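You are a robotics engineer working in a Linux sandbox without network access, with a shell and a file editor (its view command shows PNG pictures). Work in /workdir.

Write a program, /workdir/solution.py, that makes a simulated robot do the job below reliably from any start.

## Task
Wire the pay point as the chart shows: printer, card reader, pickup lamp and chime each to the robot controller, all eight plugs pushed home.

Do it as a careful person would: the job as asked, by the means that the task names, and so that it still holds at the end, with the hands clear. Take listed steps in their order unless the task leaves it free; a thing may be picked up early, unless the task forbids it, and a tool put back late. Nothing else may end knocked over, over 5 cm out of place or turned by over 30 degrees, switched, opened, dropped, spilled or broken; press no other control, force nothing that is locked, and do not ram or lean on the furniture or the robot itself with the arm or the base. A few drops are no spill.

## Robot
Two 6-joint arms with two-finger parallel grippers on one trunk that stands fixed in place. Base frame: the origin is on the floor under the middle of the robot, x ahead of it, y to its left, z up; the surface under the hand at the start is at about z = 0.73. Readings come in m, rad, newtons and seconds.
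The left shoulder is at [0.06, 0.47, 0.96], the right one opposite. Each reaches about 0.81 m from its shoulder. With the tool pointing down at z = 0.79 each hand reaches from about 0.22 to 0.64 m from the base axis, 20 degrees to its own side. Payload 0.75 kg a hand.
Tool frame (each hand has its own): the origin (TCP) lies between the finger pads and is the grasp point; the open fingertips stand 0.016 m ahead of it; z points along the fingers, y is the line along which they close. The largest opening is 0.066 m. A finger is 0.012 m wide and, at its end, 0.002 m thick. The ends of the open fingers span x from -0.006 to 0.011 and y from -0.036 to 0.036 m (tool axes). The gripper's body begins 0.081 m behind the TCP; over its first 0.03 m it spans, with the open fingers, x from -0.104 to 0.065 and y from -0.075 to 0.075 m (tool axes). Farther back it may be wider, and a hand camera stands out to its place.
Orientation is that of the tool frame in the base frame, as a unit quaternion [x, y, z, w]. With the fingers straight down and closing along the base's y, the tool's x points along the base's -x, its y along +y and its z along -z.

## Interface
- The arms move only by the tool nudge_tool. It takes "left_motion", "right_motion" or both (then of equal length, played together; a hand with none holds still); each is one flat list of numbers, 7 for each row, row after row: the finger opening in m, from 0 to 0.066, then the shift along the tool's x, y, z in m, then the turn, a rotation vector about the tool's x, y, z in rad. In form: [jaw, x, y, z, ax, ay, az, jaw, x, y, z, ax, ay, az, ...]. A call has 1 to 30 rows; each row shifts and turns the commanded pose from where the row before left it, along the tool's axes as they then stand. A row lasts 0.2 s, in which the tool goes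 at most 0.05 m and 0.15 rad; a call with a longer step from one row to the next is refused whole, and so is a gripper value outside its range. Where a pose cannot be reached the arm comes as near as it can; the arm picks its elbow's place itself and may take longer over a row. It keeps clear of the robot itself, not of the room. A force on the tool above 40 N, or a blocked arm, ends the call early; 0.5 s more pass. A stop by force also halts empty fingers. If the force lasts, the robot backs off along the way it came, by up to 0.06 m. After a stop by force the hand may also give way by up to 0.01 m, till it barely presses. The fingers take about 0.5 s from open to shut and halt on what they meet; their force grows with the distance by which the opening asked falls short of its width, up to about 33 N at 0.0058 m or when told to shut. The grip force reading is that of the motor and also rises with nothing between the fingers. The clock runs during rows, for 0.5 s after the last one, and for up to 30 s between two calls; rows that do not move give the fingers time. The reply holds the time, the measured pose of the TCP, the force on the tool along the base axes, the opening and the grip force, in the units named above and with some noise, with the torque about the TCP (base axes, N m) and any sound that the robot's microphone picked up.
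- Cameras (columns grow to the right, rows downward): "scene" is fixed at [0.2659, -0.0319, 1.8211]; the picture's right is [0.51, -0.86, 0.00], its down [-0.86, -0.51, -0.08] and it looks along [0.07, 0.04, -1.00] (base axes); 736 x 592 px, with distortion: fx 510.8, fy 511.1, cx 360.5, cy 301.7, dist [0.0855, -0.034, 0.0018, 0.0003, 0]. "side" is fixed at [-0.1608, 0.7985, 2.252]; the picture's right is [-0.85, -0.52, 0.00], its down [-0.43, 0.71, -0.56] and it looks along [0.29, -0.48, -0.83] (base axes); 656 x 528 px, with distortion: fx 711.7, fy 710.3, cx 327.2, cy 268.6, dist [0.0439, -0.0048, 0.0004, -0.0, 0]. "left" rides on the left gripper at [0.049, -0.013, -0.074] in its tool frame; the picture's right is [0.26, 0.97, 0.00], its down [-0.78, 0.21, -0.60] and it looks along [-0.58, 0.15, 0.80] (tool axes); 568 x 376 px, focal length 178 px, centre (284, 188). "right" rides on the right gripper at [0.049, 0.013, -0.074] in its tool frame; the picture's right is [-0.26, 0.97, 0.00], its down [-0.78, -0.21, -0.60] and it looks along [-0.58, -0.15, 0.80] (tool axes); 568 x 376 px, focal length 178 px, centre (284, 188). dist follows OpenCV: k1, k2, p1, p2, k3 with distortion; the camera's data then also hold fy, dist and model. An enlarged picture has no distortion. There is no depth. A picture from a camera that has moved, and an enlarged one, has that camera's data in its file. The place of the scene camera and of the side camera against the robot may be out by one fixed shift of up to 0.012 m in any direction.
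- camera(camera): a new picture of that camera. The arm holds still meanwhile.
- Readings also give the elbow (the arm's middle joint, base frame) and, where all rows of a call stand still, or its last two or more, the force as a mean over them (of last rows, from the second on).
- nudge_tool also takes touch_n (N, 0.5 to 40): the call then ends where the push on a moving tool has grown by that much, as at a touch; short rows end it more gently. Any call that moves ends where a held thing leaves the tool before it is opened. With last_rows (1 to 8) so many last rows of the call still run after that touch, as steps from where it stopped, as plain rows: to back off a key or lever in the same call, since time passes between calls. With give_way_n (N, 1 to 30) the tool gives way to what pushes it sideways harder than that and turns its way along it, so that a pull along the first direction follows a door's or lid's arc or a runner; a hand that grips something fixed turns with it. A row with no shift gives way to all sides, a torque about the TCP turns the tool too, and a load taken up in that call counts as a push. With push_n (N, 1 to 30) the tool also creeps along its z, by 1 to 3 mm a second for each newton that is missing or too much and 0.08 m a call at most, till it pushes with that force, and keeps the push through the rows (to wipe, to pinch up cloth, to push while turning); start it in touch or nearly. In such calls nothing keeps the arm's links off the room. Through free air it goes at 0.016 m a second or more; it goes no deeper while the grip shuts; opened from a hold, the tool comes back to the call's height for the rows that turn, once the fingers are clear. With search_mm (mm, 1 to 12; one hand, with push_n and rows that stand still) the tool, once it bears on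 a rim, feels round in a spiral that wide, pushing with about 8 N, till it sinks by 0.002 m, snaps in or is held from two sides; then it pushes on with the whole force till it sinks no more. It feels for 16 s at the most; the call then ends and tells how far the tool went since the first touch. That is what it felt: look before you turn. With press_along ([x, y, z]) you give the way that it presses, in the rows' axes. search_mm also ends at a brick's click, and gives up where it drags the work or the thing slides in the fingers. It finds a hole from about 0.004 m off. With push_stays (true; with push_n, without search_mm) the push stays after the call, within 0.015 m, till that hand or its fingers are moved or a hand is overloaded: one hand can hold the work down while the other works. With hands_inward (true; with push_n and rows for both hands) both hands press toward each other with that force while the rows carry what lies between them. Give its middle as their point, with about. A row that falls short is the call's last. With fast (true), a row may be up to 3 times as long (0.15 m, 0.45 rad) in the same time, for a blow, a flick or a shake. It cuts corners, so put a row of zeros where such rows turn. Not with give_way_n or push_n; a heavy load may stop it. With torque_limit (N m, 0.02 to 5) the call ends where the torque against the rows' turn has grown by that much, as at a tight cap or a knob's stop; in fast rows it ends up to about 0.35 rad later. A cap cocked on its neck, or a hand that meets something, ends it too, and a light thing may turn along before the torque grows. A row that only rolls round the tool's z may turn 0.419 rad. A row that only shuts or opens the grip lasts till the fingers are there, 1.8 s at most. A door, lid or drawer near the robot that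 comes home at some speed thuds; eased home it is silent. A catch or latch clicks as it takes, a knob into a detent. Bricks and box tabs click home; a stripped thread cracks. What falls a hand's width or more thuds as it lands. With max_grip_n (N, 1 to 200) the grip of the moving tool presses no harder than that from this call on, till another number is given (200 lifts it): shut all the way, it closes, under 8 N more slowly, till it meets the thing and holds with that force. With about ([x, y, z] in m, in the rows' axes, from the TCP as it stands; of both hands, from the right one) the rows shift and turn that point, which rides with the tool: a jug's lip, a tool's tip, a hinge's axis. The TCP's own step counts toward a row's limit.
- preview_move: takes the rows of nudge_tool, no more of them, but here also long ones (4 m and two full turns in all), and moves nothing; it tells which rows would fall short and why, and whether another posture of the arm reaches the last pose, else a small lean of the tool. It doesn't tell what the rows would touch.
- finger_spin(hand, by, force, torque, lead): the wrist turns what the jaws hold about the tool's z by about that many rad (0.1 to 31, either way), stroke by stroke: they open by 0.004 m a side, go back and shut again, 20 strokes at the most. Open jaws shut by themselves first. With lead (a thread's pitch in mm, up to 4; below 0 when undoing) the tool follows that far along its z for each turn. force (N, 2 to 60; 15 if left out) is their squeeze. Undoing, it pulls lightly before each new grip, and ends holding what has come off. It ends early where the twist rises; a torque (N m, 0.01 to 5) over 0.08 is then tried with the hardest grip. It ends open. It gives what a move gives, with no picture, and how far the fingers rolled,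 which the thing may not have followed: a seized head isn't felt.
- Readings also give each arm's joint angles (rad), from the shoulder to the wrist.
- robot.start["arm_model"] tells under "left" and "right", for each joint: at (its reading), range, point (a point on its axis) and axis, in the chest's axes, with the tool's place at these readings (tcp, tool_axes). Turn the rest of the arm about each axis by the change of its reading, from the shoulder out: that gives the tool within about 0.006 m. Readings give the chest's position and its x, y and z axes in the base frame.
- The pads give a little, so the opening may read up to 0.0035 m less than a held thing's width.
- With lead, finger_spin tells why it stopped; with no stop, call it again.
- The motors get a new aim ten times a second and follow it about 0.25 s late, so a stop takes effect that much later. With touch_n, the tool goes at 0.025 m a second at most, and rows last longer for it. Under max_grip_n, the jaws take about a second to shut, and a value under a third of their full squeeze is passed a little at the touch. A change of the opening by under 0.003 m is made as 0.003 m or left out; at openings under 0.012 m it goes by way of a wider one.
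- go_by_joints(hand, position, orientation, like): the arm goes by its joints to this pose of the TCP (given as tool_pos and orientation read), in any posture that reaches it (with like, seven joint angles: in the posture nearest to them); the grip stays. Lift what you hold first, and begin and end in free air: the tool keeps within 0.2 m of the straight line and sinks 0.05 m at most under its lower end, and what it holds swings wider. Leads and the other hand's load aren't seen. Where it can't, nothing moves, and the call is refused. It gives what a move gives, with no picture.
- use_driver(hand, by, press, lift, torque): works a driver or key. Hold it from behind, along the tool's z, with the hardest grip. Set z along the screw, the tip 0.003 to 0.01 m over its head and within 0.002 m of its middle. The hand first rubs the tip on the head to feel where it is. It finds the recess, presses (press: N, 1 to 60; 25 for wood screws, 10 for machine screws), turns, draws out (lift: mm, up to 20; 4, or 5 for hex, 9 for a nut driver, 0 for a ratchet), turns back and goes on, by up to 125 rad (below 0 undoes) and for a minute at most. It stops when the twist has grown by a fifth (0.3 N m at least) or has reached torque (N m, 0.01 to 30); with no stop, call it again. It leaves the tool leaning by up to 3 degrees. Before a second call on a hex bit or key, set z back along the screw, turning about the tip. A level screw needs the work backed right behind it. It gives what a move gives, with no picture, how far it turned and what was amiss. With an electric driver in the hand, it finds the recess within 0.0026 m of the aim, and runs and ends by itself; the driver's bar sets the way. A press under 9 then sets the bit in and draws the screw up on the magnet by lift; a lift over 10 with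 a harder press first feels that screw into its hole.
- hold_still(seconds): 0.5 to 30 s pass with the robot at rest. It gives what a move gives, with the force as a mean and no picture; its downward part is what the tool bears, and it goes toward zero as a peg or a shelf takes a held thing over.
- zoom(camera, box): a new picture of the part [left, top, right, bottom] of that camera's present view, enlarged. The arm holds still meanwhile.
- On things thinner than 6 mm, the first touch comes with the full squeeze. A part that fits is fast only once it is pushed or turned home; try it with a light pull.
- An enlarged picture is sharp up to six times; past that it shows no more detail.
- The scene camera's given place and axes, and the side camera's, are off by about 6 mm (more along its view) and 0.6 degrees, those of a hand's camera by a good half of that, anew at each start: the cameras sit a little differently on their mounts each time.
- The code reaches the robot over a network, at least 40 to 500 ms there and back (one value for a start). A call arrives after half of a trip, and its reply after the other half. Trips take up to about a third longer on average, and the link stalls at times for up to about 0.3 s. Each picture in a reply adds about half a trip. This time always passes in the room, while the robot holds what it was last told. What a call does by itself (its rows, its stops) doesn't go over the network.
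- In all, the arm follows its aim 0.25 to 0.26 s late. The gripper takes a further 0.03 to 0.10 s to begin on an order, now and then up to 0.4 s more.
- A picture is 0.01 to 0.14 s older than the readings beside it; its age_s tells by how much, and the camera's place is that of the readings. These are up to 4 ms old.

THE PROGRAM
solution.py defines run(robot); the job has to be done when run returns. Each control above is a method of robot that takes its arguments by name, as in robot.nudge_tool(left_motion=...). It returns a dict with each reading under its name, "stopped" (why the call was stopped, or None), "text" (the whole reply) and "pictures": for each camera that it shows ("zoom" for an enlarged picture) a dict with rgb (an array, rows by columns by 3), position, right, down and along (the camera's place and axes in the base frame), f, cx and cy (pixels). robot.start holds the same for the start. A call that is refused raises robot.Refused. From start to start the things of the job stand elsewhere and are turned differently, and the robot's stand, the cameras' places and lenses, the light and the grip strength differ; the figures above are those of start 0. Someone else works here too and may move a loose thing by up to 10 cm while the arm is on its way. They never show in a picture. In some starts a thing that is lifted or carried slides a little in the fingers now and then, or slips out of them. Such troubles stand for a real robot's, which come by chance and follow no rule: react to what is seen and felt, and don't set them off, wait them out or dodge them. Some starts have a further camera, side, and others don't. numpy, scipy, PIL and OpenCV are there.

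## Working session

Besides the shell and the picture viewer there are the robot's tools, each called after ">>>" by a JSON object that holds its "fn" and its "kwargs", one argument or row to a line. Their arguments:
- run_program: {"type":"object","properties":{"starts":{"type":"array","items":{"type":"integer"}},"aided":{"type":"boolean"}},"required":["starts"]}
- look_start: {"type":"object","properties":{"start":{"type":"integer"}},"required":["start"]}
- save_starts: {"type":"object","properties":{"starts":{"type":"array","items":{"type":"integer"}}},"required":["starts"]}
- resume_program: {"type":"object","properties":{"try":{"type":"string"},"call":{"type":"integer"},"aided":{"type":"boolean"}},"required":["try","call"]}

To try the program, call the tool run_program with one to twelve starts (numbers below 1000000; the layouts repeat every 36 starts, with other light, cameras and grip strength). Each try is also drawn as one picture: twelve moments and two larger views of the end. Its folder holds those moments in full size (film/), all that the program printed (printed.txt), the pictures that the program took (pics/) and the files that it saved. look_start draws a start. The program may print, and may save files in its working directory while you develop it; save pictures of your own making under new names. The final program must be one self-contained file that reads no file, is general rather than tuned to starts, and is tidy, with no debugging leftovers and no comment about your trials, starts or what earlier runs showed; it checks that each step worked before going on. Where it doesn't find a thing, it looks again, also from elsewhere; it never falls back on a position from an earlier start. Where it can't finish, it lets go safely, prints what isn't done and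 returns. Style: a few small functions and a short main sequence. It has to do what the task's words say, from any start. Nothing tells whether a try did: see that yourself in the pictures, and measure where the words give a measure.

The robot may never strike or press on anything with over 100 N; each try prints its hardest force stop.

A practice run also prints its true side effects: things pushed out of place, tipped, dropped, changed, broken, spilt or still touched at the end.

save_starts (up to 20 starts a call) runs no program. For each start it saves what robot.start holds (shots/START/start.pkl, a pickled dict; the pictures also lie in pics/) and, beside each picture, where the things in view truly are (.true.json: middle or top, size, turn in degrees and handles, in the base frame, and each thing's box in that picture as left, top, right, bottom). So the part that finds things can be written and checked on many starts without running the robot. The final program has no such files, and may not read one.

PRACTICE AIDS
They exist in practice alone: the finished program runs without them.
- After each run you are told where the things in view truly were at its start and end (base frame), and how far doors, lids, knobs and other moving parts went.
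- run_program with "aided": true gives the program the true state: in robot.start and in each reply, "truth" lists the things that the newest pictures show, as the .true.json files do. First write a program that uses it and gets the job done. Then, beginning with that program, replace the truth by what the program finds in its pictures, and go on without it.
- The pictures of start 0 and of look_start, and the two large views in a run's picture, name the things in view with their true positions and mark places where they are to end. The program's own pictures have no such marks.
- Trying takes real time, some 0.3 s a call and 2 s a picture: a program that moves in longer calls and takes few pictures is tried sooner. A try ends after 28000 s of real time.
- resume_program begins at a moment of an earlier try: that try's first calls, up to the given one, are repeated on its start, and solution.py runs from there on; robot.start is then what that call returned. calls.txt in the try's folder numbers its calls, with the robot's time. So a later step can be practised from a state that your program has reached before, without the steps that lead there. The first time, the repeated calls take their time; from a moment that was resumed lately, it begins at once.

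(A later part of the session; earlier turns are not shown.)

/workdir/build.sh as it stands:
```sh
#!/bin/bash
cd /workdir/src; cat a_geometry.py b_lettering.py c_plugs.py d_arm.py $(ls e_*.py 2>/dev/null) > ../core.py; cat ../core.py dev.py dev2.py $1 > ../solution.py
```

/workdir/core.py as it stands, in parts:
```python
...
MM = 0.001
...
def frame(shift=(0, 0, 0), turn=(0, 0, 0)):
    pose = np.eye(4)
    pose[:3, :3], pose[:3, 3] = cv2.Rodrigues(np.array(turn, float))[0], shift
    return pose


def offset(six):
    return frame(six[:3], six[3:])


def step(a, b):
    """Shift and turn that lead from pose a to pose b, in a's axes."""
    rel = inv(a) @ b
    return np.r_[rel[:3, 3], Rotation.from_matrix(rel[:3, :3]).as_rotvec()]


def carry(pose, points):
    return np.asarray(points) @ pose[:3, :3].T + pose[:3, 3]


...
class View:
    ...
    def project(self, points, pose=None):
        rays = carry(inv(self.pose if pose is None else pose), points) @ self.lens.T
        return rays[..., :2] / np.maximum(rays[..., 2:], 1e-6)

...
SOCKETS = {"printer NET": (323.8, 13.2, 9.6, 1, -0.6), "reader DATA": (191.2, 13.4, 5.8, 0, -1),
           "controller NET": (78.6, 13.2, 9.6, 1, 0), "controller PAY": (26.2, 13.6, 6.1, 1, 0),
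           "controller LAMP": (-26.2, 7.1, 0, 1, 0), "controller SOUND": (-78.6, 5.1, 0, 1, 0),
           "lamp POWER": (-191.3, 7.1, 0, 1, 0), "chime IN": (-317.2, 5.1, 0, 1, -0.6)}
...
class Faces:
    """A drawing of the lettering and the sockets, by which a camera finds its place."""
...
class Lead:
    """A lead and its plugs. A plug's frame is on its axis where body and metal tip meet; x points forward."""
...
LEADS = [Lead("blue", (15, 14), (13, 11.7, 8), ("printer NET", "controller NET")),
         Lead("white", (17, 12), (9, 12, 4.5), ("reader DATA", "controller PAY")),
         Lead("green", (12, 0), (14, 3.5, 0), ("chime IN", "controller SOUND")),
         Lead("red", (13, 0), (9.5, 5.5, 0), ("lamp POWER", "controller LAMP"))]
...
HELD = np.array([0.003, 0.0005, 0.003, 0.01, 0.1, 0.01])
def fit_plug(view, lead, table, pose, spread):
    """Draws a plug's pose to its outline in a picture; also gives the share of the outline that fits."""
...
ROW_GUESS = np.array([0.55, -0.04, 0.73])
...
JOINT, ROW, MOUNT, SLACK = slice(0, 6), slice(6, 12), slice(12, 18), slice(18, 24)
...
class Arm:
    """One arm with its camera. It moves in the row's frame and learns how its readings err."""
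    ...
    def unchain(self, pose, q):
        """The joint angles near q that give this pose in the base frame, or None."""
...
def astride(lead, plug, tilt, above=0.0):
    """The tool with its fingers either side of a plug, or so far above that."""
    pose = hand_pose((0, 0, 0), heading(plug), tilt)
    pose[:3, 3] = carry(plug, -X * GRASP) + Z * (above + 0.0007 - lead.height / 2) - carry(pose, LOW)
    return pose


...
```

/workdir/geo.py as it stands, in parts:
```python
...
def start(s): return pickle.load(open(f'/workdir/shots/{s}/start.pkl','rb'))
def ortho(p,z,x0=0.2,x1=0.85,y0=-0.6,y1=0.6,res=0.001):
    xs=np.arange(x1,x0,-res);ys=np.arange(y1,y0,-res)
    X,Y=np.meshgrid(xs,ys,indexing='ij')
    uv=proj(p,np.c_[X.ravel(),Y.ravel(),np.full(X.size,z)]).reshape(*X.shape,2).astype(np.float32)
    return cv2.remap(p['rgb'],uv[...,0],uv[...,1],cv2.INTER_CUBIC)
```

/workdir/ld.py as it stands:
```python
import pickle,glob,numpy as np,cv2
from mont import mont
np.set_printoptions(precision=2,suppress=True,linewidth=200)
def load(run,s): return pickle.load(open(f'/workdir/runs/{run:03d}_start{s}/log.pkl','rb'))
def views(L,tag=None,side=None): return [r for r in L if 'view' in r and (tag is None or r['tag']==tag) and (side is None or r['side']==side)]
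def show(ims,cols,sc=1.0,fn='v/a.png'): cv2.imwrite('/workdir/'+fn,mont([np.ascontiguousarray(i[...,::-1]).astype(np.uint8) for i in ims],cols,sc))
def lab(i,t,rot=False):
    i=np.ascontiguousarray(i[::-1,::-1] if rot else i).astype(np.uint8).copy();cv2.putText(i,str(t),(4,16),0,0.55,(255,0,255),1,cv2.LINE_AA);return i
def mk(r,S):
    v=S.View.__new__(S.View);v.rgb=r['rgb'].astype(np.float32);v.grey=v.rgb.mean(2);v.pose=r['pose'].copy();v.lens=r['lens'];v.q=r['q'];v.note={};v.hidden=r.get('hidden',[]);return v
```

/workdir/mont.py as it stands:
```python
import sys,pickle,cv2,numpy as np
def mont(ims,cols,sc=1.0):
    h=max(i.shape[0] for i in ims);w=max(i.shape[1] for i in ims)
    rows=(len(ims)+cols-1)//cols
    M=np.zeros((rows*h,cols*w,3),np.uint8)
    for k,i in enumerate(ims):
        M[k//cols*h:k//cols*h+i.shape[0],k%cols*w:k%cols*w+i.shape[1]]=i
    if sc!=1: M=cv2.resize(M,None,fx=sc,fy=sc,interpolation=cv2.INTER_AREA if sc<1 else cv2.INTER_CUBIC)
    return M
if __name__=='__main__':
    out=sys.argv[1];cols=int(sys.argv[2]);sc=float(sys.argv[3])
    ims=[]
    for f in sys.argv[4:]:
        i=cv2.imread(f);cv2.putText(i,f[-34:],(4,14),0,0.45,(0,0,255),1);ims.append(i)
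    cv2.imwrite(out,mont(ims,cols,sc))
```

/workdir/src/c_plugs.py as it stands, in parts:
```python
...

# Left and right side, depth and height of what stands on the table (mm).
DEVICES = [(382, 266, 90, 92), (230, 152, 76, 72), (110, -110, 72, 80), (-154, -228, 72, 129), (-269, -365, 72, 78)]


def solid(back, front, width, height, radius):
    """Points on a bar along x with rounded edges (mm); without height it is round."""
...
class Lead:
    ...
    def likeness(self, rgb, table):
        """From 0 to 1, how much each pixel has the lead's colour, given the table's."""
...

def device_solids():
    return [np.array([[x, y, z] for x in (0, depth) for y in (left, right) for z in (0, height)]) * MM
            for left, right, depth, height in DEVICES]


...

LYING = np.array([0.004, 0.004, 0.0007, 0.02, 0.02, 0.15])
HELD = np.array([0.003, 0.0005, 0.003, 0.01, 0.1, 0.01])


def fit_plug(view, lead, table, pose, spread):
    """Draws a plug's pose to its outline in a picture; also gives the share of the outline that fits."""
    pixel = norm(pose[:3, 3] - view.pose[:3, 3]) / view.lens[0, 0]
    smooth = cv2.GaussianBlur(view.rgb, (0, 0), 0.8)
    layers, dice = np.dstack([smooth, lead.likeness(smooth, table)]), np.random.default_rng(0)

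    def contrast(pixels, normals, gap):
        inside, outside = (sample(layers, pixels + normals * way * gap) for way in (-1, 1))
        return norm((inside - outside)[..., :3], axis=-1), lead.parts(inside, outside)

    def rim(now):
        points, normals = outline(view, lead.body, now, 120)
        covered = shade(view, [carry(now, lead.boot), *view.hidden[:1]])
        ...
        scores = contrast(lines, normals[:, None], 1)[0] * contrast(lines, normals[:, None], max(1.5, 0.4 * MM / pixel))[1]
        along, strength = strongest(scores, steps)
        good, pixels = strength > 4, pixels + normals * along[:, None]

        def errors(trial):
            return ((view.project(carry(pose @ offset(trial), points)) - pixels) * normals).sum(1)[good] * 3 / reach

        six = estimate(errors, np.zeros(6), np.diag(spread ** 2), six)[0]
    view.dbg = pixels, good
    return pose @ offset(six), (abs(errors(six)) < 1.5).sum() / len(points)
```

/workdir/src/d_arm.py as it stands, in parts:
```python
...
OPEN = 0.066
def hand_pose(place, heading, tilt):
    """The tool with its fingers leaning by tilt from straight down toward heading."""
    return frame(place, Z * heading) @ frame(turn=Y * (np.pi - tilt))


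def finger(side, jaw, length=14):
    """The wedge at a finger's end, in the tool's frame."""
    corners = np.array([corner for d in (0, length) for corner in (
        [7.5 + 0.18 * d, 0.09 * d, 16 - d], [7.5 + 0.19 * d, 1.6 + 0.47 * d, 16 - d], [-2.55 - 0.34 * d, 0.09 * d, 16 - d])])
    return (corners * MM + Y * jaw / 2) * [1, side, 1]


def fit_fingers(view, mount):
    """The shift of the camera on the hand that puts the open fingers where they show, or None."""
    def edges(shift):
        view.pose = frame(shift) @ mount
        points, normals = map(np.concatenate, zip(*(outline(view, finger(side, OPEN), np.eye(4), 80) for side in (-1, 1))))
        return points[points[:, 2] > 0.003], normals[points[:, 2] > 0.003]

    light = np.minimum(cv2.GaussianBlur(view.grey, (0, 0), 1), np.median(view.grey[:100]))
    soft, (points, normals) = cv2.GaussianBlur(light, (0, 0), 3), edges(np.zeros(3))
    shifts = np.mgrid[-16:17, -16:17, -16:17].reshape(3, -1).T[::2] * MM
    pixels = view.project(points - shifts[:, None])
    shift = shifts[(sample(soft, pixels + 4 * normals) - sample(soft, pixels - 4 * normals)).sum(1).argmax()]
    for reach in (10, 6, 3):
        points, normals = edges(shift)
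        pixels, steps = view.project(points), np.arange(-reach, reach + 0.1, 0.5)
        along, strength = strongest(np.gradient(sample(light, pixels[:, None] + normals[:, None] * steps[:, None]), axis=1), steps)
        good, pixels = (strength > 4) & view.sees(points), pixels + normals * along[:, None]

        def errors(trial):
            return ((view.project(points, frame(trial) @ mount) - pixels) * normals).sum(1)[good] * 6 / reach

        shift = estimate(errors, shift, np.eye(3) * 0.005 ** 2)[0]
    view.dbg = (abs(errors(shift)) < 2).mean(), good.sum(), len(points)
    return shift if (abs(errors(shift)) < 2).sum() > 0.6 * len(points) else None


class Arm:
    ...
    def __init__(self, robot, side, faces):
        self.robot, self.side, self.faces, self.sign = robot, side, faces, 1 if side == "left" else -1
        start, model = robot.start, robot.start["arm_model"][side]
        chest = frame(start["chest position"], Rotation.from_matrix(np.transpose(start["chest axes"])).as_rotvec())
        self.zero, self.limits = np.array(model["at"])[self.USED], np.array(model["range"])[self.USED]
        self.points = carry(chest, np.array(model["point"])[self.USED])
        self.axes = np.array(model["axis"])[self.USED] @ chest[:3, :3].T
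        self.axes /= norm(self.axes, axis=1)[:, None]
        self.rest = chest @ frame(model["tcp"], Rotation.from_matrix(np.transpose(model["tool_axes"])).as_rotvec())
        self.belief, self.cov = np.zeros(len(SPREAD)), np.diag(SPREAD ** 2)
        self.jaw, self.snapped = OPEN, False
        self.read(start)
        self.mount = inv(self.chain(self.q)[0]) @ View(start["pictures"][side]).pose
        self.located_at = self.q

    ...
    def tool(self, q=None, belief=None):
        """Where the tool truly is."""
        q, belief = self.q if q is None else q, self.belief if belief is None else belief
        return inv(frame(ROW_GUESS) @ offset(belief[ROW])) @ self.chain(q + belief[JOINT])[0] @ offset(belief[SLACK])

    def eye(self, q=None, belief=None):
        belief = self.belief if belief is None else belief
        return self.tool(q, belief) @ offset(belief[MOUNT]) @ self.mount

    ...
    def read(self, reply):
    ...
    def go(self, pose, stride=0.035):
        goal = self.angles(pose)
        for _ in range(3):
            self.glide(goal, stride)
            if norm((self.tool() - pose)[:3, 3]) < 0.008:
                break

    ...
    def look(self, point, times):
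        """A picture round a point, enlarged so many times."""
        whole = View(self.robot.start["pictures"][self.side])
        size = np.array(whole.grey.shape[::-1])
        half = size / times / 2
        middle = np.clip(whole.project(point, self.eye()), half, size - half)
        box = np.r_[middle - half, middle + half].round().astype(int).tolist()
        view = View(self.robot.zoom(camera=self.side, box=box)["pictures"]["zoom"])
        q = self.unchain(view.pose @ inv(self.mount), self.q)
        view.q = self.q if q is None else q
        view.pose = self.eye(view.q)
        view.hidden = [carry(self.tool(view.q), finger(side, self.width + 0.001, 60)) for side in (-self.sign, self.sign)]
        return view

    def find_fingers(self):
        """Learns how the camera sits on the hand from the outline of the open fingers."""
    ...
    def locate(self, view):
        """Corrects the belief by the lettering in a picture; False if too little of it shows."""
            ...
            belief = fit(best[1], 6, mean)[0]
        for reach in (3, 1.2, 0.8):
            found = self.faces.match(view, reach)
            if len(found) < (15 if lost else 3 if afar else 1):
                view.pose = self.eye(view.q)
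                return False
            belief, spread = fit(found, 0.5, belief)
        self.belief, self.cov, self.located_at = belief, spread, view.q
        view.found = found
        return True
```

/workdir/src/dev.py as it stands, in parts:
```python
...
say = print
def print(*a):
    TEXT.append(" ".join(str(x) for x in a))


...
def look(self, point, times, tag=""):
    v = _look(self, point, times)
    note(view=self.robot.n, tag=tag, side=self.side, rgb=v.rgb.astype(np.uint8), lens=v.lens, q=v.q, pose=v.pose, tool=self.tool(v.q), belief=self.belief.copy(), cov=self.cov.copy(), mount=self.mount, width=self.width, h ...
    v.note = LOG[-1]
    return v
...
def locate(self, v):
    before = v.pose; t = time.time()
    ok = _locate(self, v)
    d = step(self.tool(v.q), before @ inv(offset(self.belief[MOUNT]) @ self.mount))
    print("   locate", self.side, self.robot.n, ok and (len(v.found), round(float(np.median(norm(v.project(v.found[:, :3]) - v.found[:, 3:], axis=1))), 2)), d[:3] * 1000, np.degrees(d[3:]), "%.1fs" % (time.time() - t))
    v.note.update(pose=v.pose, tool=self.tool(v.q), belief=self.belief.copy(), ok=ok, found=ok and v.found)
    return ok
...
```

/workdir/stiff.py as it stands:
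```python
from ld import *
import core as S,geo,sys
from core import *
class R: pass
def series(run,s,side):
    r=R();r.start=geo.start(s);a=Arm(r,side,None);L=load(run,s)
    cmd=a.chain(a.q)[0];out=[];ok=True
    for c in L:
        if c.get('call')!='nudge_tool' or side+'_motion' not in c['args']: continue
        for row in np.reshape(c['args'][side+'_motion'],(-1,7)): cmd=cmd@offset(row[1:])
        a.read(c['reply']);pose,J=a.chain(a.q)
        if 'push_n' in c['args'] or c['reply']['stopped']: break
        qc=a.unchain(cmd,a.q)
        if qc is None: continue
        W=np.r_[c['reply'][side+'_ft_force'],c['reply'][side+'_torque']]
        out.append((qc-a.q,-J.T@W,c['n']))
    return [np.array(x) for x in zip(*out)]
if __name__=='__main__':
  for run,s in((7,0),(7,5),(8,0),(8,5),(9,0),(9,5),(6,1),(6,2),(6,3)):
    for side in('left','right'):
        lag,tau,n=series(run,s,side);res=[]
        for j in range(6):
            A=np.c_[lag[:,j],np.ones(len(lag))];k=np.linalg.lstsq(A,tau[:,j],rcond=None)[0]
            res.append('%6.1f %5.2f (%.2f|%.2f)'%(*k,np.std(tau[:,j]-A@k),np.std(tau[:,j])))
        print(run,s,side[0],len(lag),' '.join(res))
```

View /workdir/v/a.png

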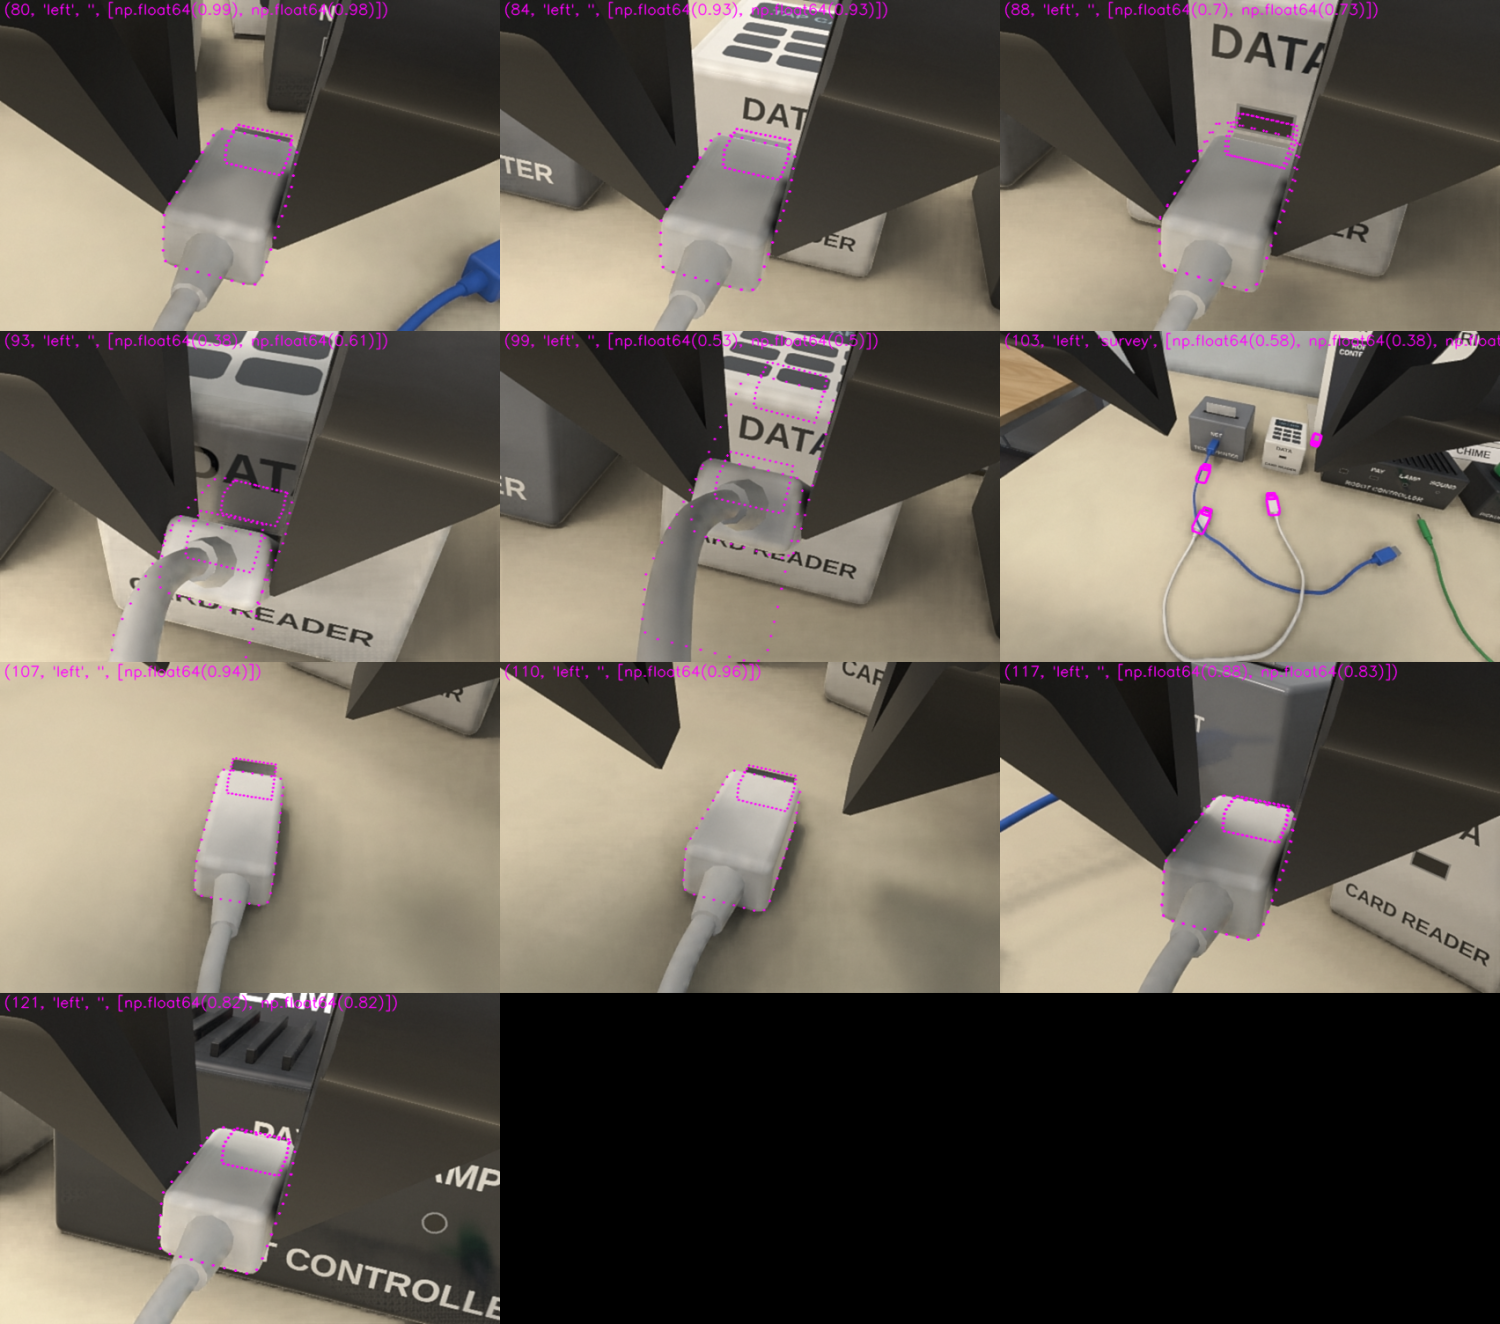

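```bash
cd /workdir && cat geo.py jt.py | head -70; ls shots | wc -l; ls shots/0 shots/0/pics; python - <<'EOF'
import json
d=json.load(open('/workdir/shots/0/pics/000_scene.true.json'))
print(type(d), d if isinstance(d,dict) and len(str(d))<2500 else str(d)[:2500])
EOF
```

```text
import numpy as np, cv2, pickle, json
from scipy.spatial.transform import Rotation as Rot
def camR(p): return np.array([p['right'],p['down'],p['along']],float).T
def K(p): return np.array([[p['f'],0,p['cx']],[0,p.get('fy',p['f']),p['cy']],[0,0,1.]])
def proj(p,X):
    X=np.atleast_2d(X).astype(float)
    Y=(X-np.array(p['position']))@camR(p)
    x,y=Y[:,0]/Y[:,2],Y[:,1]/Y[:,2]
    if 'dist' in p:
        k1,k2,p1,p2,k3=p['dist'];r=x*x+y*y;g=1+k1*r+k2*r*r
        x,y=x*g+2*p1*x*y+p2*(r+2*x*x),y*g+p1*(r+2*y*y)+2*p2*x*y
    return np.c_[p['cx']+p['f']*x,p['cy']+p.get('fy',p['f'])*y]
def ray(p,uv):
    uv=np.atleast_2d(uv).astype(float)
    n=cv2.undistortPoints(uv[:,None],K(p),np.array(p.get('dist',np.zeros(5)),float))[:,0]
    return np.c_[n,np.ones(len(n))]@camR(p).T
def onz(p,uv,z):
    d=ray(p,uv);o=np.array(p['position'])
    return o+d*((z-o[2])/d[:,2])[:,None]
def start(s): return pickle.load(open(f'/workdir/shots/{s}/start.pkl','rb'))
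def ortho(p,z,x0=0.2,x1=0.85,y0=-0.6,y1=0.6,res=0.001):
    xs=np.arange(x1,x0,-res);ys=np.arange(y1,y0,-res)
    X,Y=np.meshgrid(xs,ys,indexing='ij')
    uv=proj(p,np.c_[X.ravel(),Y.ravel(),np.full(X.size,z)]).reshape(*X.shape,2).astype(np.float32)
    return cv2.remap(p['rgb'],uv[...,0],uv[...,1],cv2.INTER_CUBIC)
from stiff import *
run,s,side,n0,n1=int(sys.argv[1]),int(sys.argv[2]),sys.argv[3],int(sys.argv[4]),int(sys.argv[5])
r=R();r.start=geo.start(s);a=Arm(r,side,None);L=load(run,s);allq=[]
for c in L:
    if 'view' in c and c['side']==side and n0<=c['view']<=n1: print('    view',c['view'],c['tag'],(c['q']-a.q)*1000)
    if c.get('call')!='nudge_tool' or side+'_motion' not in c['args']: continue
    q0=a.q;cmd=a.chain(q0)[0]
    rows=np.reshape(c['args'][side+'_motion'],(-1,7))
    for row in rows: cmd=cmd@offset(row[1:])
    a.read(c['reply']);qr=np.array(c['reply'][side+'_joint angles'])[a.USED];allq.append((a.q,qr))
    if n0<=c['n']<=n1: print(c['n'],len(rows),'cmd',((a.unchain(cmd,q0)-q0)*1000).round(1),'got',((a.q-q0)*1000).round(1),'jr',((qr-a.q)*1000).round(1))
A=np.array(allq);st=2*np.pi/4096
print('grid',abs(np.exp(2j*np.pi*A[:,0]/st).mean(0)),abs(np.exp(2j*np.pi*A[:,1]/st).mean(0)),np.std(A[:,0]-A[:,1],0)*1000)
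36
shots/0:
pics
start.pkl

shots/0/pics:
000_left.json
000_left.png
000_left.true.json
000_right.json
000_right.png
000_right.true.json
000_scene.json
000_scene.png
000_scene.true.json
000_side.json
000_side.png
000_side.true.json
<class 'dict'> {'time_s': 0.0, 'things': [{'name': 'blue lead', 'centre': [0.364, 0.039, 0.733], 'corners': [[0.313, 0.099, 0.732], [0.353, -0.037, 0.732], [0.47, -0.019, 0.737], [0.43, 0.14, 0.737]], 'top_z': 0.737, 'box': [315, 230, 405, 311]}, {'name': 'blue plug', 'centre': [0.494, -0.013, 0.737], 'size': [0.015, 0.014, 0.053], 'yaw': -76.0, 'tilt': 90, 'foot_top_z': [0.73, 0.744], 'box': [402, 229, 414, 254]}, {'name': 'blue plug', 'centre': [0.454, 0.146, 0.737], 'size': [0.015, 0.014, 0.053], 'yaw': -76.0, 'tilt': 90, 'foot_top_z': [0.73, 0.744], 'box': [328, 206, 340, 231]}, {'name': 'white lead', 'centre': [0.367, 0.383, 0.733], 'corners': [[0.301, 0.345, 0.732], [0.388, 0.264, 0.736], [0.487, 0.395, 0.736], [0.38, 0.46, 0.732]], 'top_z': 0.736, 'box': [187, 145, 270, 231]}, {'name': 'white plug', 'centre': [0.406, 0.251, 0.736], 'size': [0.017, 0.012, 0.049], 'yaw': -127.0, 'tilt': 90, 'foot_top_z': [0.73, 0.742], 'box': [269, 208, 281, 219]}, {'name': 'white plug', 'centre': [0.505, 0.381, 0.736], 'size': [0.017, 0.012, 0.049], 'yaw': -127.0, 'tilt': 90, 'foot_top_z': [0.73, 0.742], 'box': [241, 136, 264, 149]}, {'name': 'red lead', 'centre': [0.303, -0.393, 0.733], 'corners': [[0.246, -0.34, 0.732], [0.301, -0.473, 0.732], [0.416, -0.437, 0.736], [0.356, -0.284, 0.736]], 'top_z': 0.736, 'box': [477, 365, 569, 444]}, {'name': 'red plug', 'centre': [0.378, -0.276, 0.736], 'size': [0.013, 0.013, 0.05], 'yaw': -69.0, 'tilt': 90, 'foot_top_z': [0.73, 0.743], 'box': [485, 341, 493, 366]}, {'name': 'red plug', 'centre': [0.437, -0.428, 0.736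], 'size': [0.013, 0.013, 0.05], 'yaw': -69.0, 'tilt': 90, 'foot_top_z': [0.73, 0.743], 'box': [565, 370, 571, 379]}, {'name': 'green lead', 'centre': [0.384, -0.224, 0.733], 'corners': [[0.341, -0.156, 0.732], [0.365, -0.298, 0.732], [0.484, -0.292, 0.736], [0.46, -0.129, 0.736]], 'top_z': 0.736, 'box': [426, 284, 522, 369]}, {'name': 'green plug', 'centre': [0.485, -0.126, 0.736], 'size': [0.012, 0.012, 0.054], 'yaw': -82.0, 'tilt': 90, 'foot_top_z': [0.73, 0.742], 'box': [446, 261, 457, 284]}, {'name': 'green plug', 'centre': [0.509, -0.288, 0.736], 'size': [0.012, 0.012, 0.054], 'yaw': -82.0, 'tilt': 90, 'foot_top_z': [0.73, 0.742], 'box': [520, 290, 530, 315]}]}
```

```bash
cd /workdir && cat > lay.py <<'EOF'
import geo,cv2,numpy as np
from mont import mont
ims=[]
for s in range(36):
    p=geo.start(s)['pictures']['scene']
    o=geo.ortho(p,0.735,0.18,0.72,-0.68,0.6,0.0033)
    o=np.ascontiguousarray(o[...,::-1]);cv2.putText(o,str(s),(3,14),0,0.5,(255,0,255),1);ims.append(o)
cv2.imwrite('v/a.png',mont(ims,4,1))
EOF
python lay.py
```

```text
(no output)
```

View /workdir/v/a.png

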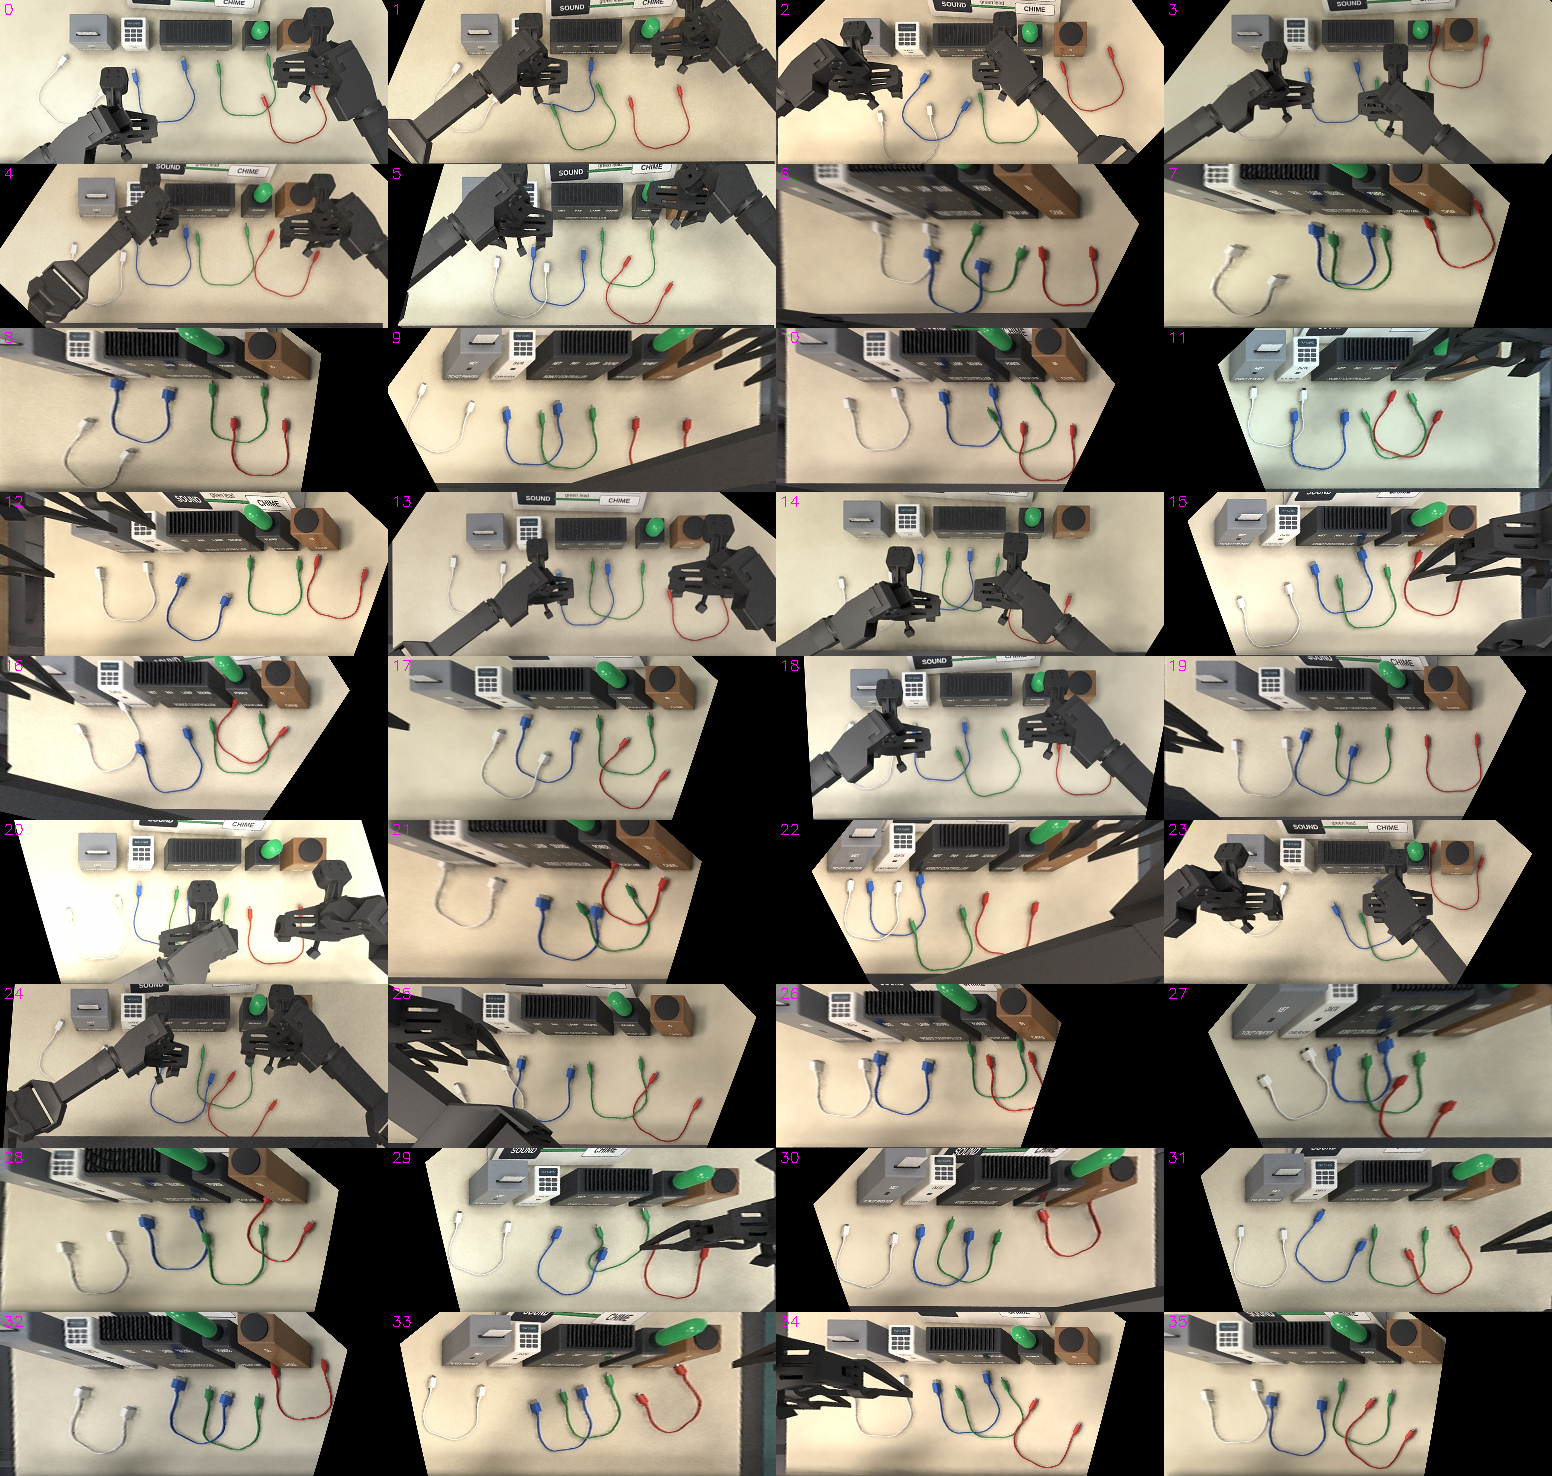

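```bash
cd /workdir && cat > reach.py <<'EOF'
from core import *
import geo,json,glob
np.set_printoptions(precision=2,suppress=True,linewidth=200)
class R: pass
r=R();r.start=geo.start(0)
a=Arm(r,'left',None);print(a.limits.T)
lead=LEADS[1]
for ry in (-0.145,-0.1,-0.05,0.0,0.04):
  a.belief[ROW][:2]=[0.54-0.55,ry+0.04]
  for sock in ('controller NET','controller PAY','controller LAMP'):
    out=[]
    for tilt in (22,26,30,35,40,45):
        P=astride(lead,frame([0,SOCKETS[sock][0]*MM,0.042]),np.radians(tilt))
        T=frame(ROW_GUESS)@offset(a.belief[ROW])@P
        q=a.unchain(T,np.array([0.7,0.4,1.8,0,0.9,0.7]))
        out.append('   --   ' if q is None else '%.2f/%.2f/%.2f'%(q[1],q[2],q[4]))
    print(ry,sock[11:],*out,sep='  ')
EOF
python reach.py; python - <<'EOF'
import json,glob
for s in range(36):
    T={}
    for f in glob.glob(f'/workdir/shots/{s}/pics/*.true.json'):
        for t in json.load(open(f))['things']: T[t['name']]=t
    if s<1: print(T.keys())
EOF
```

```text
[[-3.05 -1.82  0.03 -3.05 -1.83 -3.05]
 [ 3.05  1.22  3.11  3.05  2.2   3.05]]
-0.145  NET     --        --        --        --        --        --   
-0.145  PAY     --        --        --        --        --        --   
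-0.145  LAMP     --        --        --        --        --        --   
-0.1  NET     --        --        --     1.25/0.49/1.09  1.20/0.64/1.00  1.17/0.74/0.94
-0.1  PAY     --        --        --        --        --        --   
-0.1  LAMP     --        --        --        --        --        --   
-0.05  NET  1.11/0.69/1.10  1.07/0.81/1.00  1.03/0.89/0.93  1.01/0.99/0.86  0.99/1.06/0.81  0.98/1.12/0.78
-0.05  PAY     --        --        --     1.28/0.44/1.12  1.21/0.61/1.01  1.18/0.71/0.95
-0.05  LAMP     --        --        --        --        --        --   
0.0  NET  0.93/1.06/0.91  0.90/1.13/0.83  0.88/1.20/0.77  0.87/1.27/0.71  0.86/1.33/0.67  0.86/1.38/0.67
0.0  PAY  1.12/0.67/1.11  1.08/0.79/1.01  1.04/0.88/0.94  1.01/0.97/0.86  1.00/1.04/0.81  0.99/1.10/0.79
0.0  LAMP     --        --        --     1.31/0.37/1.14  1.23/0.57/1.03  1.19/0.68/0.96
0.04  NET  0.83/1.26/0.80  0.81/1.32/0.73  0.79/1.38/0.67  0.78/1.45/0.61  0.78/1.50/0.59  0.78/1.55/0.59
0.04  PAY  0.97/0.98/0.95  0.94/1.06/0.87  0.92/1.13/0.80  0.90/1.21/0.74  0.89/1.27/0.70  0.89/1.32/0.69
0.04  LAMP  1.20/0.51/1.19  1.14/0.66/1.08  1.09/0.77/0.99  1.06/0.88/0.91  1.04/0.96/0.85  1.03/1.02/0.82
dict_keys(['blue lead', 'blue plug', 'white lead', 'white plug', 'red lead', 'red plug', 'green lead', 'green plug'])
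```

```bash
cd /workdir && python - <<'EOF'
from ld import *
L=load(11,0)
import collections
for s in (0,5,1):
  for c in load(11,s):
    if 'call' in c:
        h=[l for l in c['reply']['text'].split('\n') if l.startswith('heard')]
        if h: print(s,c['n'],h,end='; ')
EOF
cat > t9.py <<'EOF'
from ld import *
import core as S,sys,time
from core import *
lead=LEADS[1]
def parts2(self,inside,outside):
    change=inside-outside
    return inside[...,3]*np.clip(np.maximum(2*change[...,3],abs(change[...,2])/15),0,1)
old=Lead.parts
for s in (0,5,1):
  for r in views(load(11,s)):
    f=r.get('fits')
    if not f or f[0][0]!='white' or f[0][2][1]>0.001 or r['lens'][0,0]<500: continue
    v=mk(r,S);out=[]
    for p in (old,parts2):
        Lead.parts=p
        for k in (0.35,1):
            P,q=fit_plug(v,lead,r['table'],f[0][1],HELD*k)
            d=carry(inv(f[0][1])@P,[0.009,0,0])-[0.009,0,0]
            out.append('%.2f %5.1f %5.1f %4.0f'%(q,d[0]*1000,d[2]*1000,step(f[0][1],P)[4]*1000))
    print(s,r['view'],*out,sep=' | ')
EOF
echo; python t9.py
```

```text
0 56 ['heard: snap']; 0 78 ['heard: pop']; 0 163 ['heard: snap']; 0 205 ['heard: snap']; 0 241 ['heard: snap']; 0 286 ['heard: snap']; 0 334 ['heard: snap']; 5 57 ['heard: snap']; 5 122 ['heard: thud']; 5 165 ['heard: snap']; 5 211 ['heard: snap']; 5 254 ['heard: snap']; 5 295 ['heard: snap']; 5 342 ['heard: snap']; 1 56 ['heard: snap']; 1 97 ['heard: snap']; 1 171 ['heard: snap']; 1 217 ['heard: snap']; 1 253 ['heard: snap']; 
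0 | 82 | 0.58  -0.4   3.0 -102 | 0.62  -0.7   3.1  -92 | 0.58  -0.4   3.0 -104 | 0.61  -0.6   3.1  -95
0 | 86 | 0.66   0.7   0.1  -40 | 0.55   2.0   0.0  -99 | 0.70   0.8  -0.8  -12 | 0.59   1.4  -1.0  -34
0 | 90 | 0.76  -1.1   0.4   30 | 0.71  -1.6   0.5   47 | 0.77  -1.1   0.3   30 | 0.73  -1.5   0.5   47
0 | 95 | 0.54   4.5   5.8 -161 | 0.81   5.9   6.8 -310 | 0.54   4.5   5.8 -159 | 0.81   5.9   6.8 -310
0 | 115 | 0.78  -0.1   0.2  -11 | 0.78   0.0   0.2  -13 | 0.79  -0.1   0.1   -8 | 0.79  -0.1   0.1   -5
0 | 119 | 0.91  -0.1   0.8  -29 | 0.92  -0.1   0.9  -31 | 0.86  -0.1   0.9  -33 | 0.85  -0.0   1.0  -37
5 | 80 | 0.99   1.2   0.4   19 | 0.99   1.2   0.4   18 | 0.99   1.2   0.4   18 | 0.99   1.3   0.4   17
5 | 84 | 0.93   0.2  -0.0  -10 | 0.93   0.4  -0.0  -16 | 0.76   0.1   1.5  -55 | 0.83   0.3   1.5  -62
5 | 88 | 0.92  -0.4  -0.3    2 | 0.69  -0.9   3.9 -114 | 0.77  -0.3  -0.3    4 | 0.80  -0.6  -0.4   14
5 | 93 | 0.23  -2.4  -0.9   84 | 0.33  -0.0  -3.0  243 | 0.27  -2.2  -1.0   78 | 0.53 -15.2  -1.5   74
5 | 99 | 0.48   0.5  -0.8   33 | 0.53  -1.0   0.2   35 | 0.51   0.3  -0.7   34 | 0.52  -0.3  -0.8   69
5 | 117 | 0.90   1.1  -0.1    4 | 0.88   1.4  -0.1    0 | 0.91   1.1  -0.1    4 | 0.87   1.4  -0.1   -2
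5 | 121 | 0.79  -0.7   0.3   -3 | 0.82  -1.2   0.5    3 | 0.80  -0.8   0.4   -4 | 0.84  -1.3   0.6    1
1 | 78 | 0.74   6.2   2.1  -43 | 0.72   6.4   2.1  -53 | 0.75   6.1   2.0  -40 | 0.75   6.4   2.1  -52
1 | 82 | 0.87   0.3  -1.7   34 | 0.88   0.4  -1.8   33 | 0.83   0.1  -0.0  -11 | 0.81   0.1  -0.0  -12
1 | 86 | 0.86  -0.7  -0.3   10 | 0.88  -0.8  -0.3   13 | 0.89  -0.6  -0.3   10 | 0.73  -0.7  -1.5   50
1 | 91 | 0.98  -1.0   1.6  -48 | 0.98  -1.3   1.6  -41 | 0.93  -1.0   1.5  -47 | 0.92  -1.2   1.6  -41
1 | 102 | 0.24  -0.6   1.5   39 | 0.98  -0.6   1.0   53 | 0.20   1.3   0.3    8 | 0.98  -0.6   1.0   53
1 | 119 | 0.98   0.1   0.4    5 | 0.98   0.0   0.4    6 | 0.98   0.1   0.4    5 | 0.98   0.0   0.4    6
1 | 123 | 0.86  -0.5   0.4   -4 | 0.86  -0.5   0.4   -1 | 0.86  -0.5   0.4   -4 | 0.86  -0.6   0.4   -2
```

```bash
cd /workdir && python - <<'EOF'
import re
p='src/c_plugs.py';s=open(p).read()
a=s.index('def device_solids():');b=s.index('LYING = ')
s=s[:a]+s[b:]
s=s.replace('''# Left and right side, depth and height of what stands on the table (mm).
DEVICES = [(382, 266, 90, 92), (230, 152, 76, 72), (110, -110, 72, 80), (-154, -228, 72, 129), (-269, -365, 72, 78)]


''','')
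s=s.replace('def fit_plug(view, lead, table, pose, spread):','def fit_plug(view, lead, pose, spread):').replace('lead.likeness(smooth, table)','lead.likeness(smooth, view.table)').replace('    view.dbg = pixels, good\n','')
s=s.replace('''LYING = np.array([0.004, 0.004, 0.0007, 0.02, 0.02, 0.15])
HELD = np.array([0.003, 0.0005, 0.003, 0.01, 0.1, 0.01])
''','''# How far a plug may be shifted and turned from where it is looked for.
LYING = np.array([0.004, 0.004, 0.0007, 0.02, 0.02, 0.15])
HELD = np.array([0.003, 0.0005, 0.003, 0.01, 0.1, 0.01])
PLUGGED = np.array([0.004, 0.0005, 0.0005, 0.02, 0.05, 0.07])
''')
open(p,'w').write(s)
p='src/d_arm.py';s=open(p).read()
s=s.replace('    view.dbg = (abs(errors(shift)) < 2).mean(), good.sum(), len(points)\n','').replace('        view.found = found\n','')
s=s.replace('self.jaw, self.snapped = OPEN, False','self.jaw, self.snapped, self.table = OPEN, False, None')
s=s.replace('        view.pose = self.eye(view.q)\n        view.hidden = [carry(self.tool(view.q), finger(side, self.width + 0.001, 60)) for side in (-self.sign, self.sign)]','        view.pose, view.table = self.eye(view.q), self.table\n        view.hidden = [carry(self.tool(view.q), finger(side, self.width + 0.001, 60)) for side in (-self.sign, self.sign)]')
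open(p,'w').write(s)
p='src/dev.py';s=open(p).read()
s=s.replace('width=self.width, hidden=v.hidden,','width=self.width, hidden=v.hidden, table=v.table,')
s=s.replace('''ok and (len(v.found), round(float(np.median(norm(v.project(v.found[:, :3]) - v.found[:, 3:], axis=1))), 2)), ''','ok, ').replace(', found=ok and v.found','')
open(p,'w').write(s)
p='ld.py';s=open(p).read()
s=s.replace("v.note={};","v.note={};v.table=r.get('table');")
open(p,'w').write(s)
EOF
mv src/e_handling.py src/old_handling.py
cat > src/exp8.py <<'EOF'


def calibrate(arm):
    for x, y in ((-0.22, 0.25), (-0.26, 0.15), (-0.2, 0.35)):
        arm.go(hand_pose([x, y * arm.sign, 0.16], 0, 0))
        if arm.find_fingers():
            break
        say("fingers not found", arm.side)
    seen = 0
    for x, y, z, tilt in ((-0.17, 0.25, 0.17, 0.6), (-0.14, 0.1, 0.12, 0.7), (-0.17, 0.18, 0.14, 0.7), (-0.2, 0.3, 0.15, 0.7)):
        arm.go(hand_pose([x, y * arm.sign, z], 0, tilt))
        ok = arm.locate(arm.look([0, y * arm.sign, 0.035], 2))
        seen += ok
        if not ok: say("not located", arm.side)
        if seen == 2:
            return


def lookout(arm, y):
    return hand_pose([-0.19, y * arm.sign - ROW_GUESS[1] - arm.belief[ROW][1], 0.34], 0, 0.09)


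def main(robot):
    faces = Faces()
    arms = [Arm(robot, s, faces) for s in ("left", "right")]
    arms[1].go(lookout(arms[1], 0.4))
    for a in arms:
        calibrate(a)
        a.go(lookout(a, 0.4))
    for a in arms:
        for y in (0.13, 0.4):
            P = lookout(a, y)
            a.go(P)
            a.look([-0.11, P[1, 3], 0], 2, "survey")
EOF
echo > src/dev2.py.empty; cp src/dev2.py src/old_dev2.py; echo > src/dev2.py; ./build.sh exp8.py && python -c "import solution"
```

```text
(no output)
```

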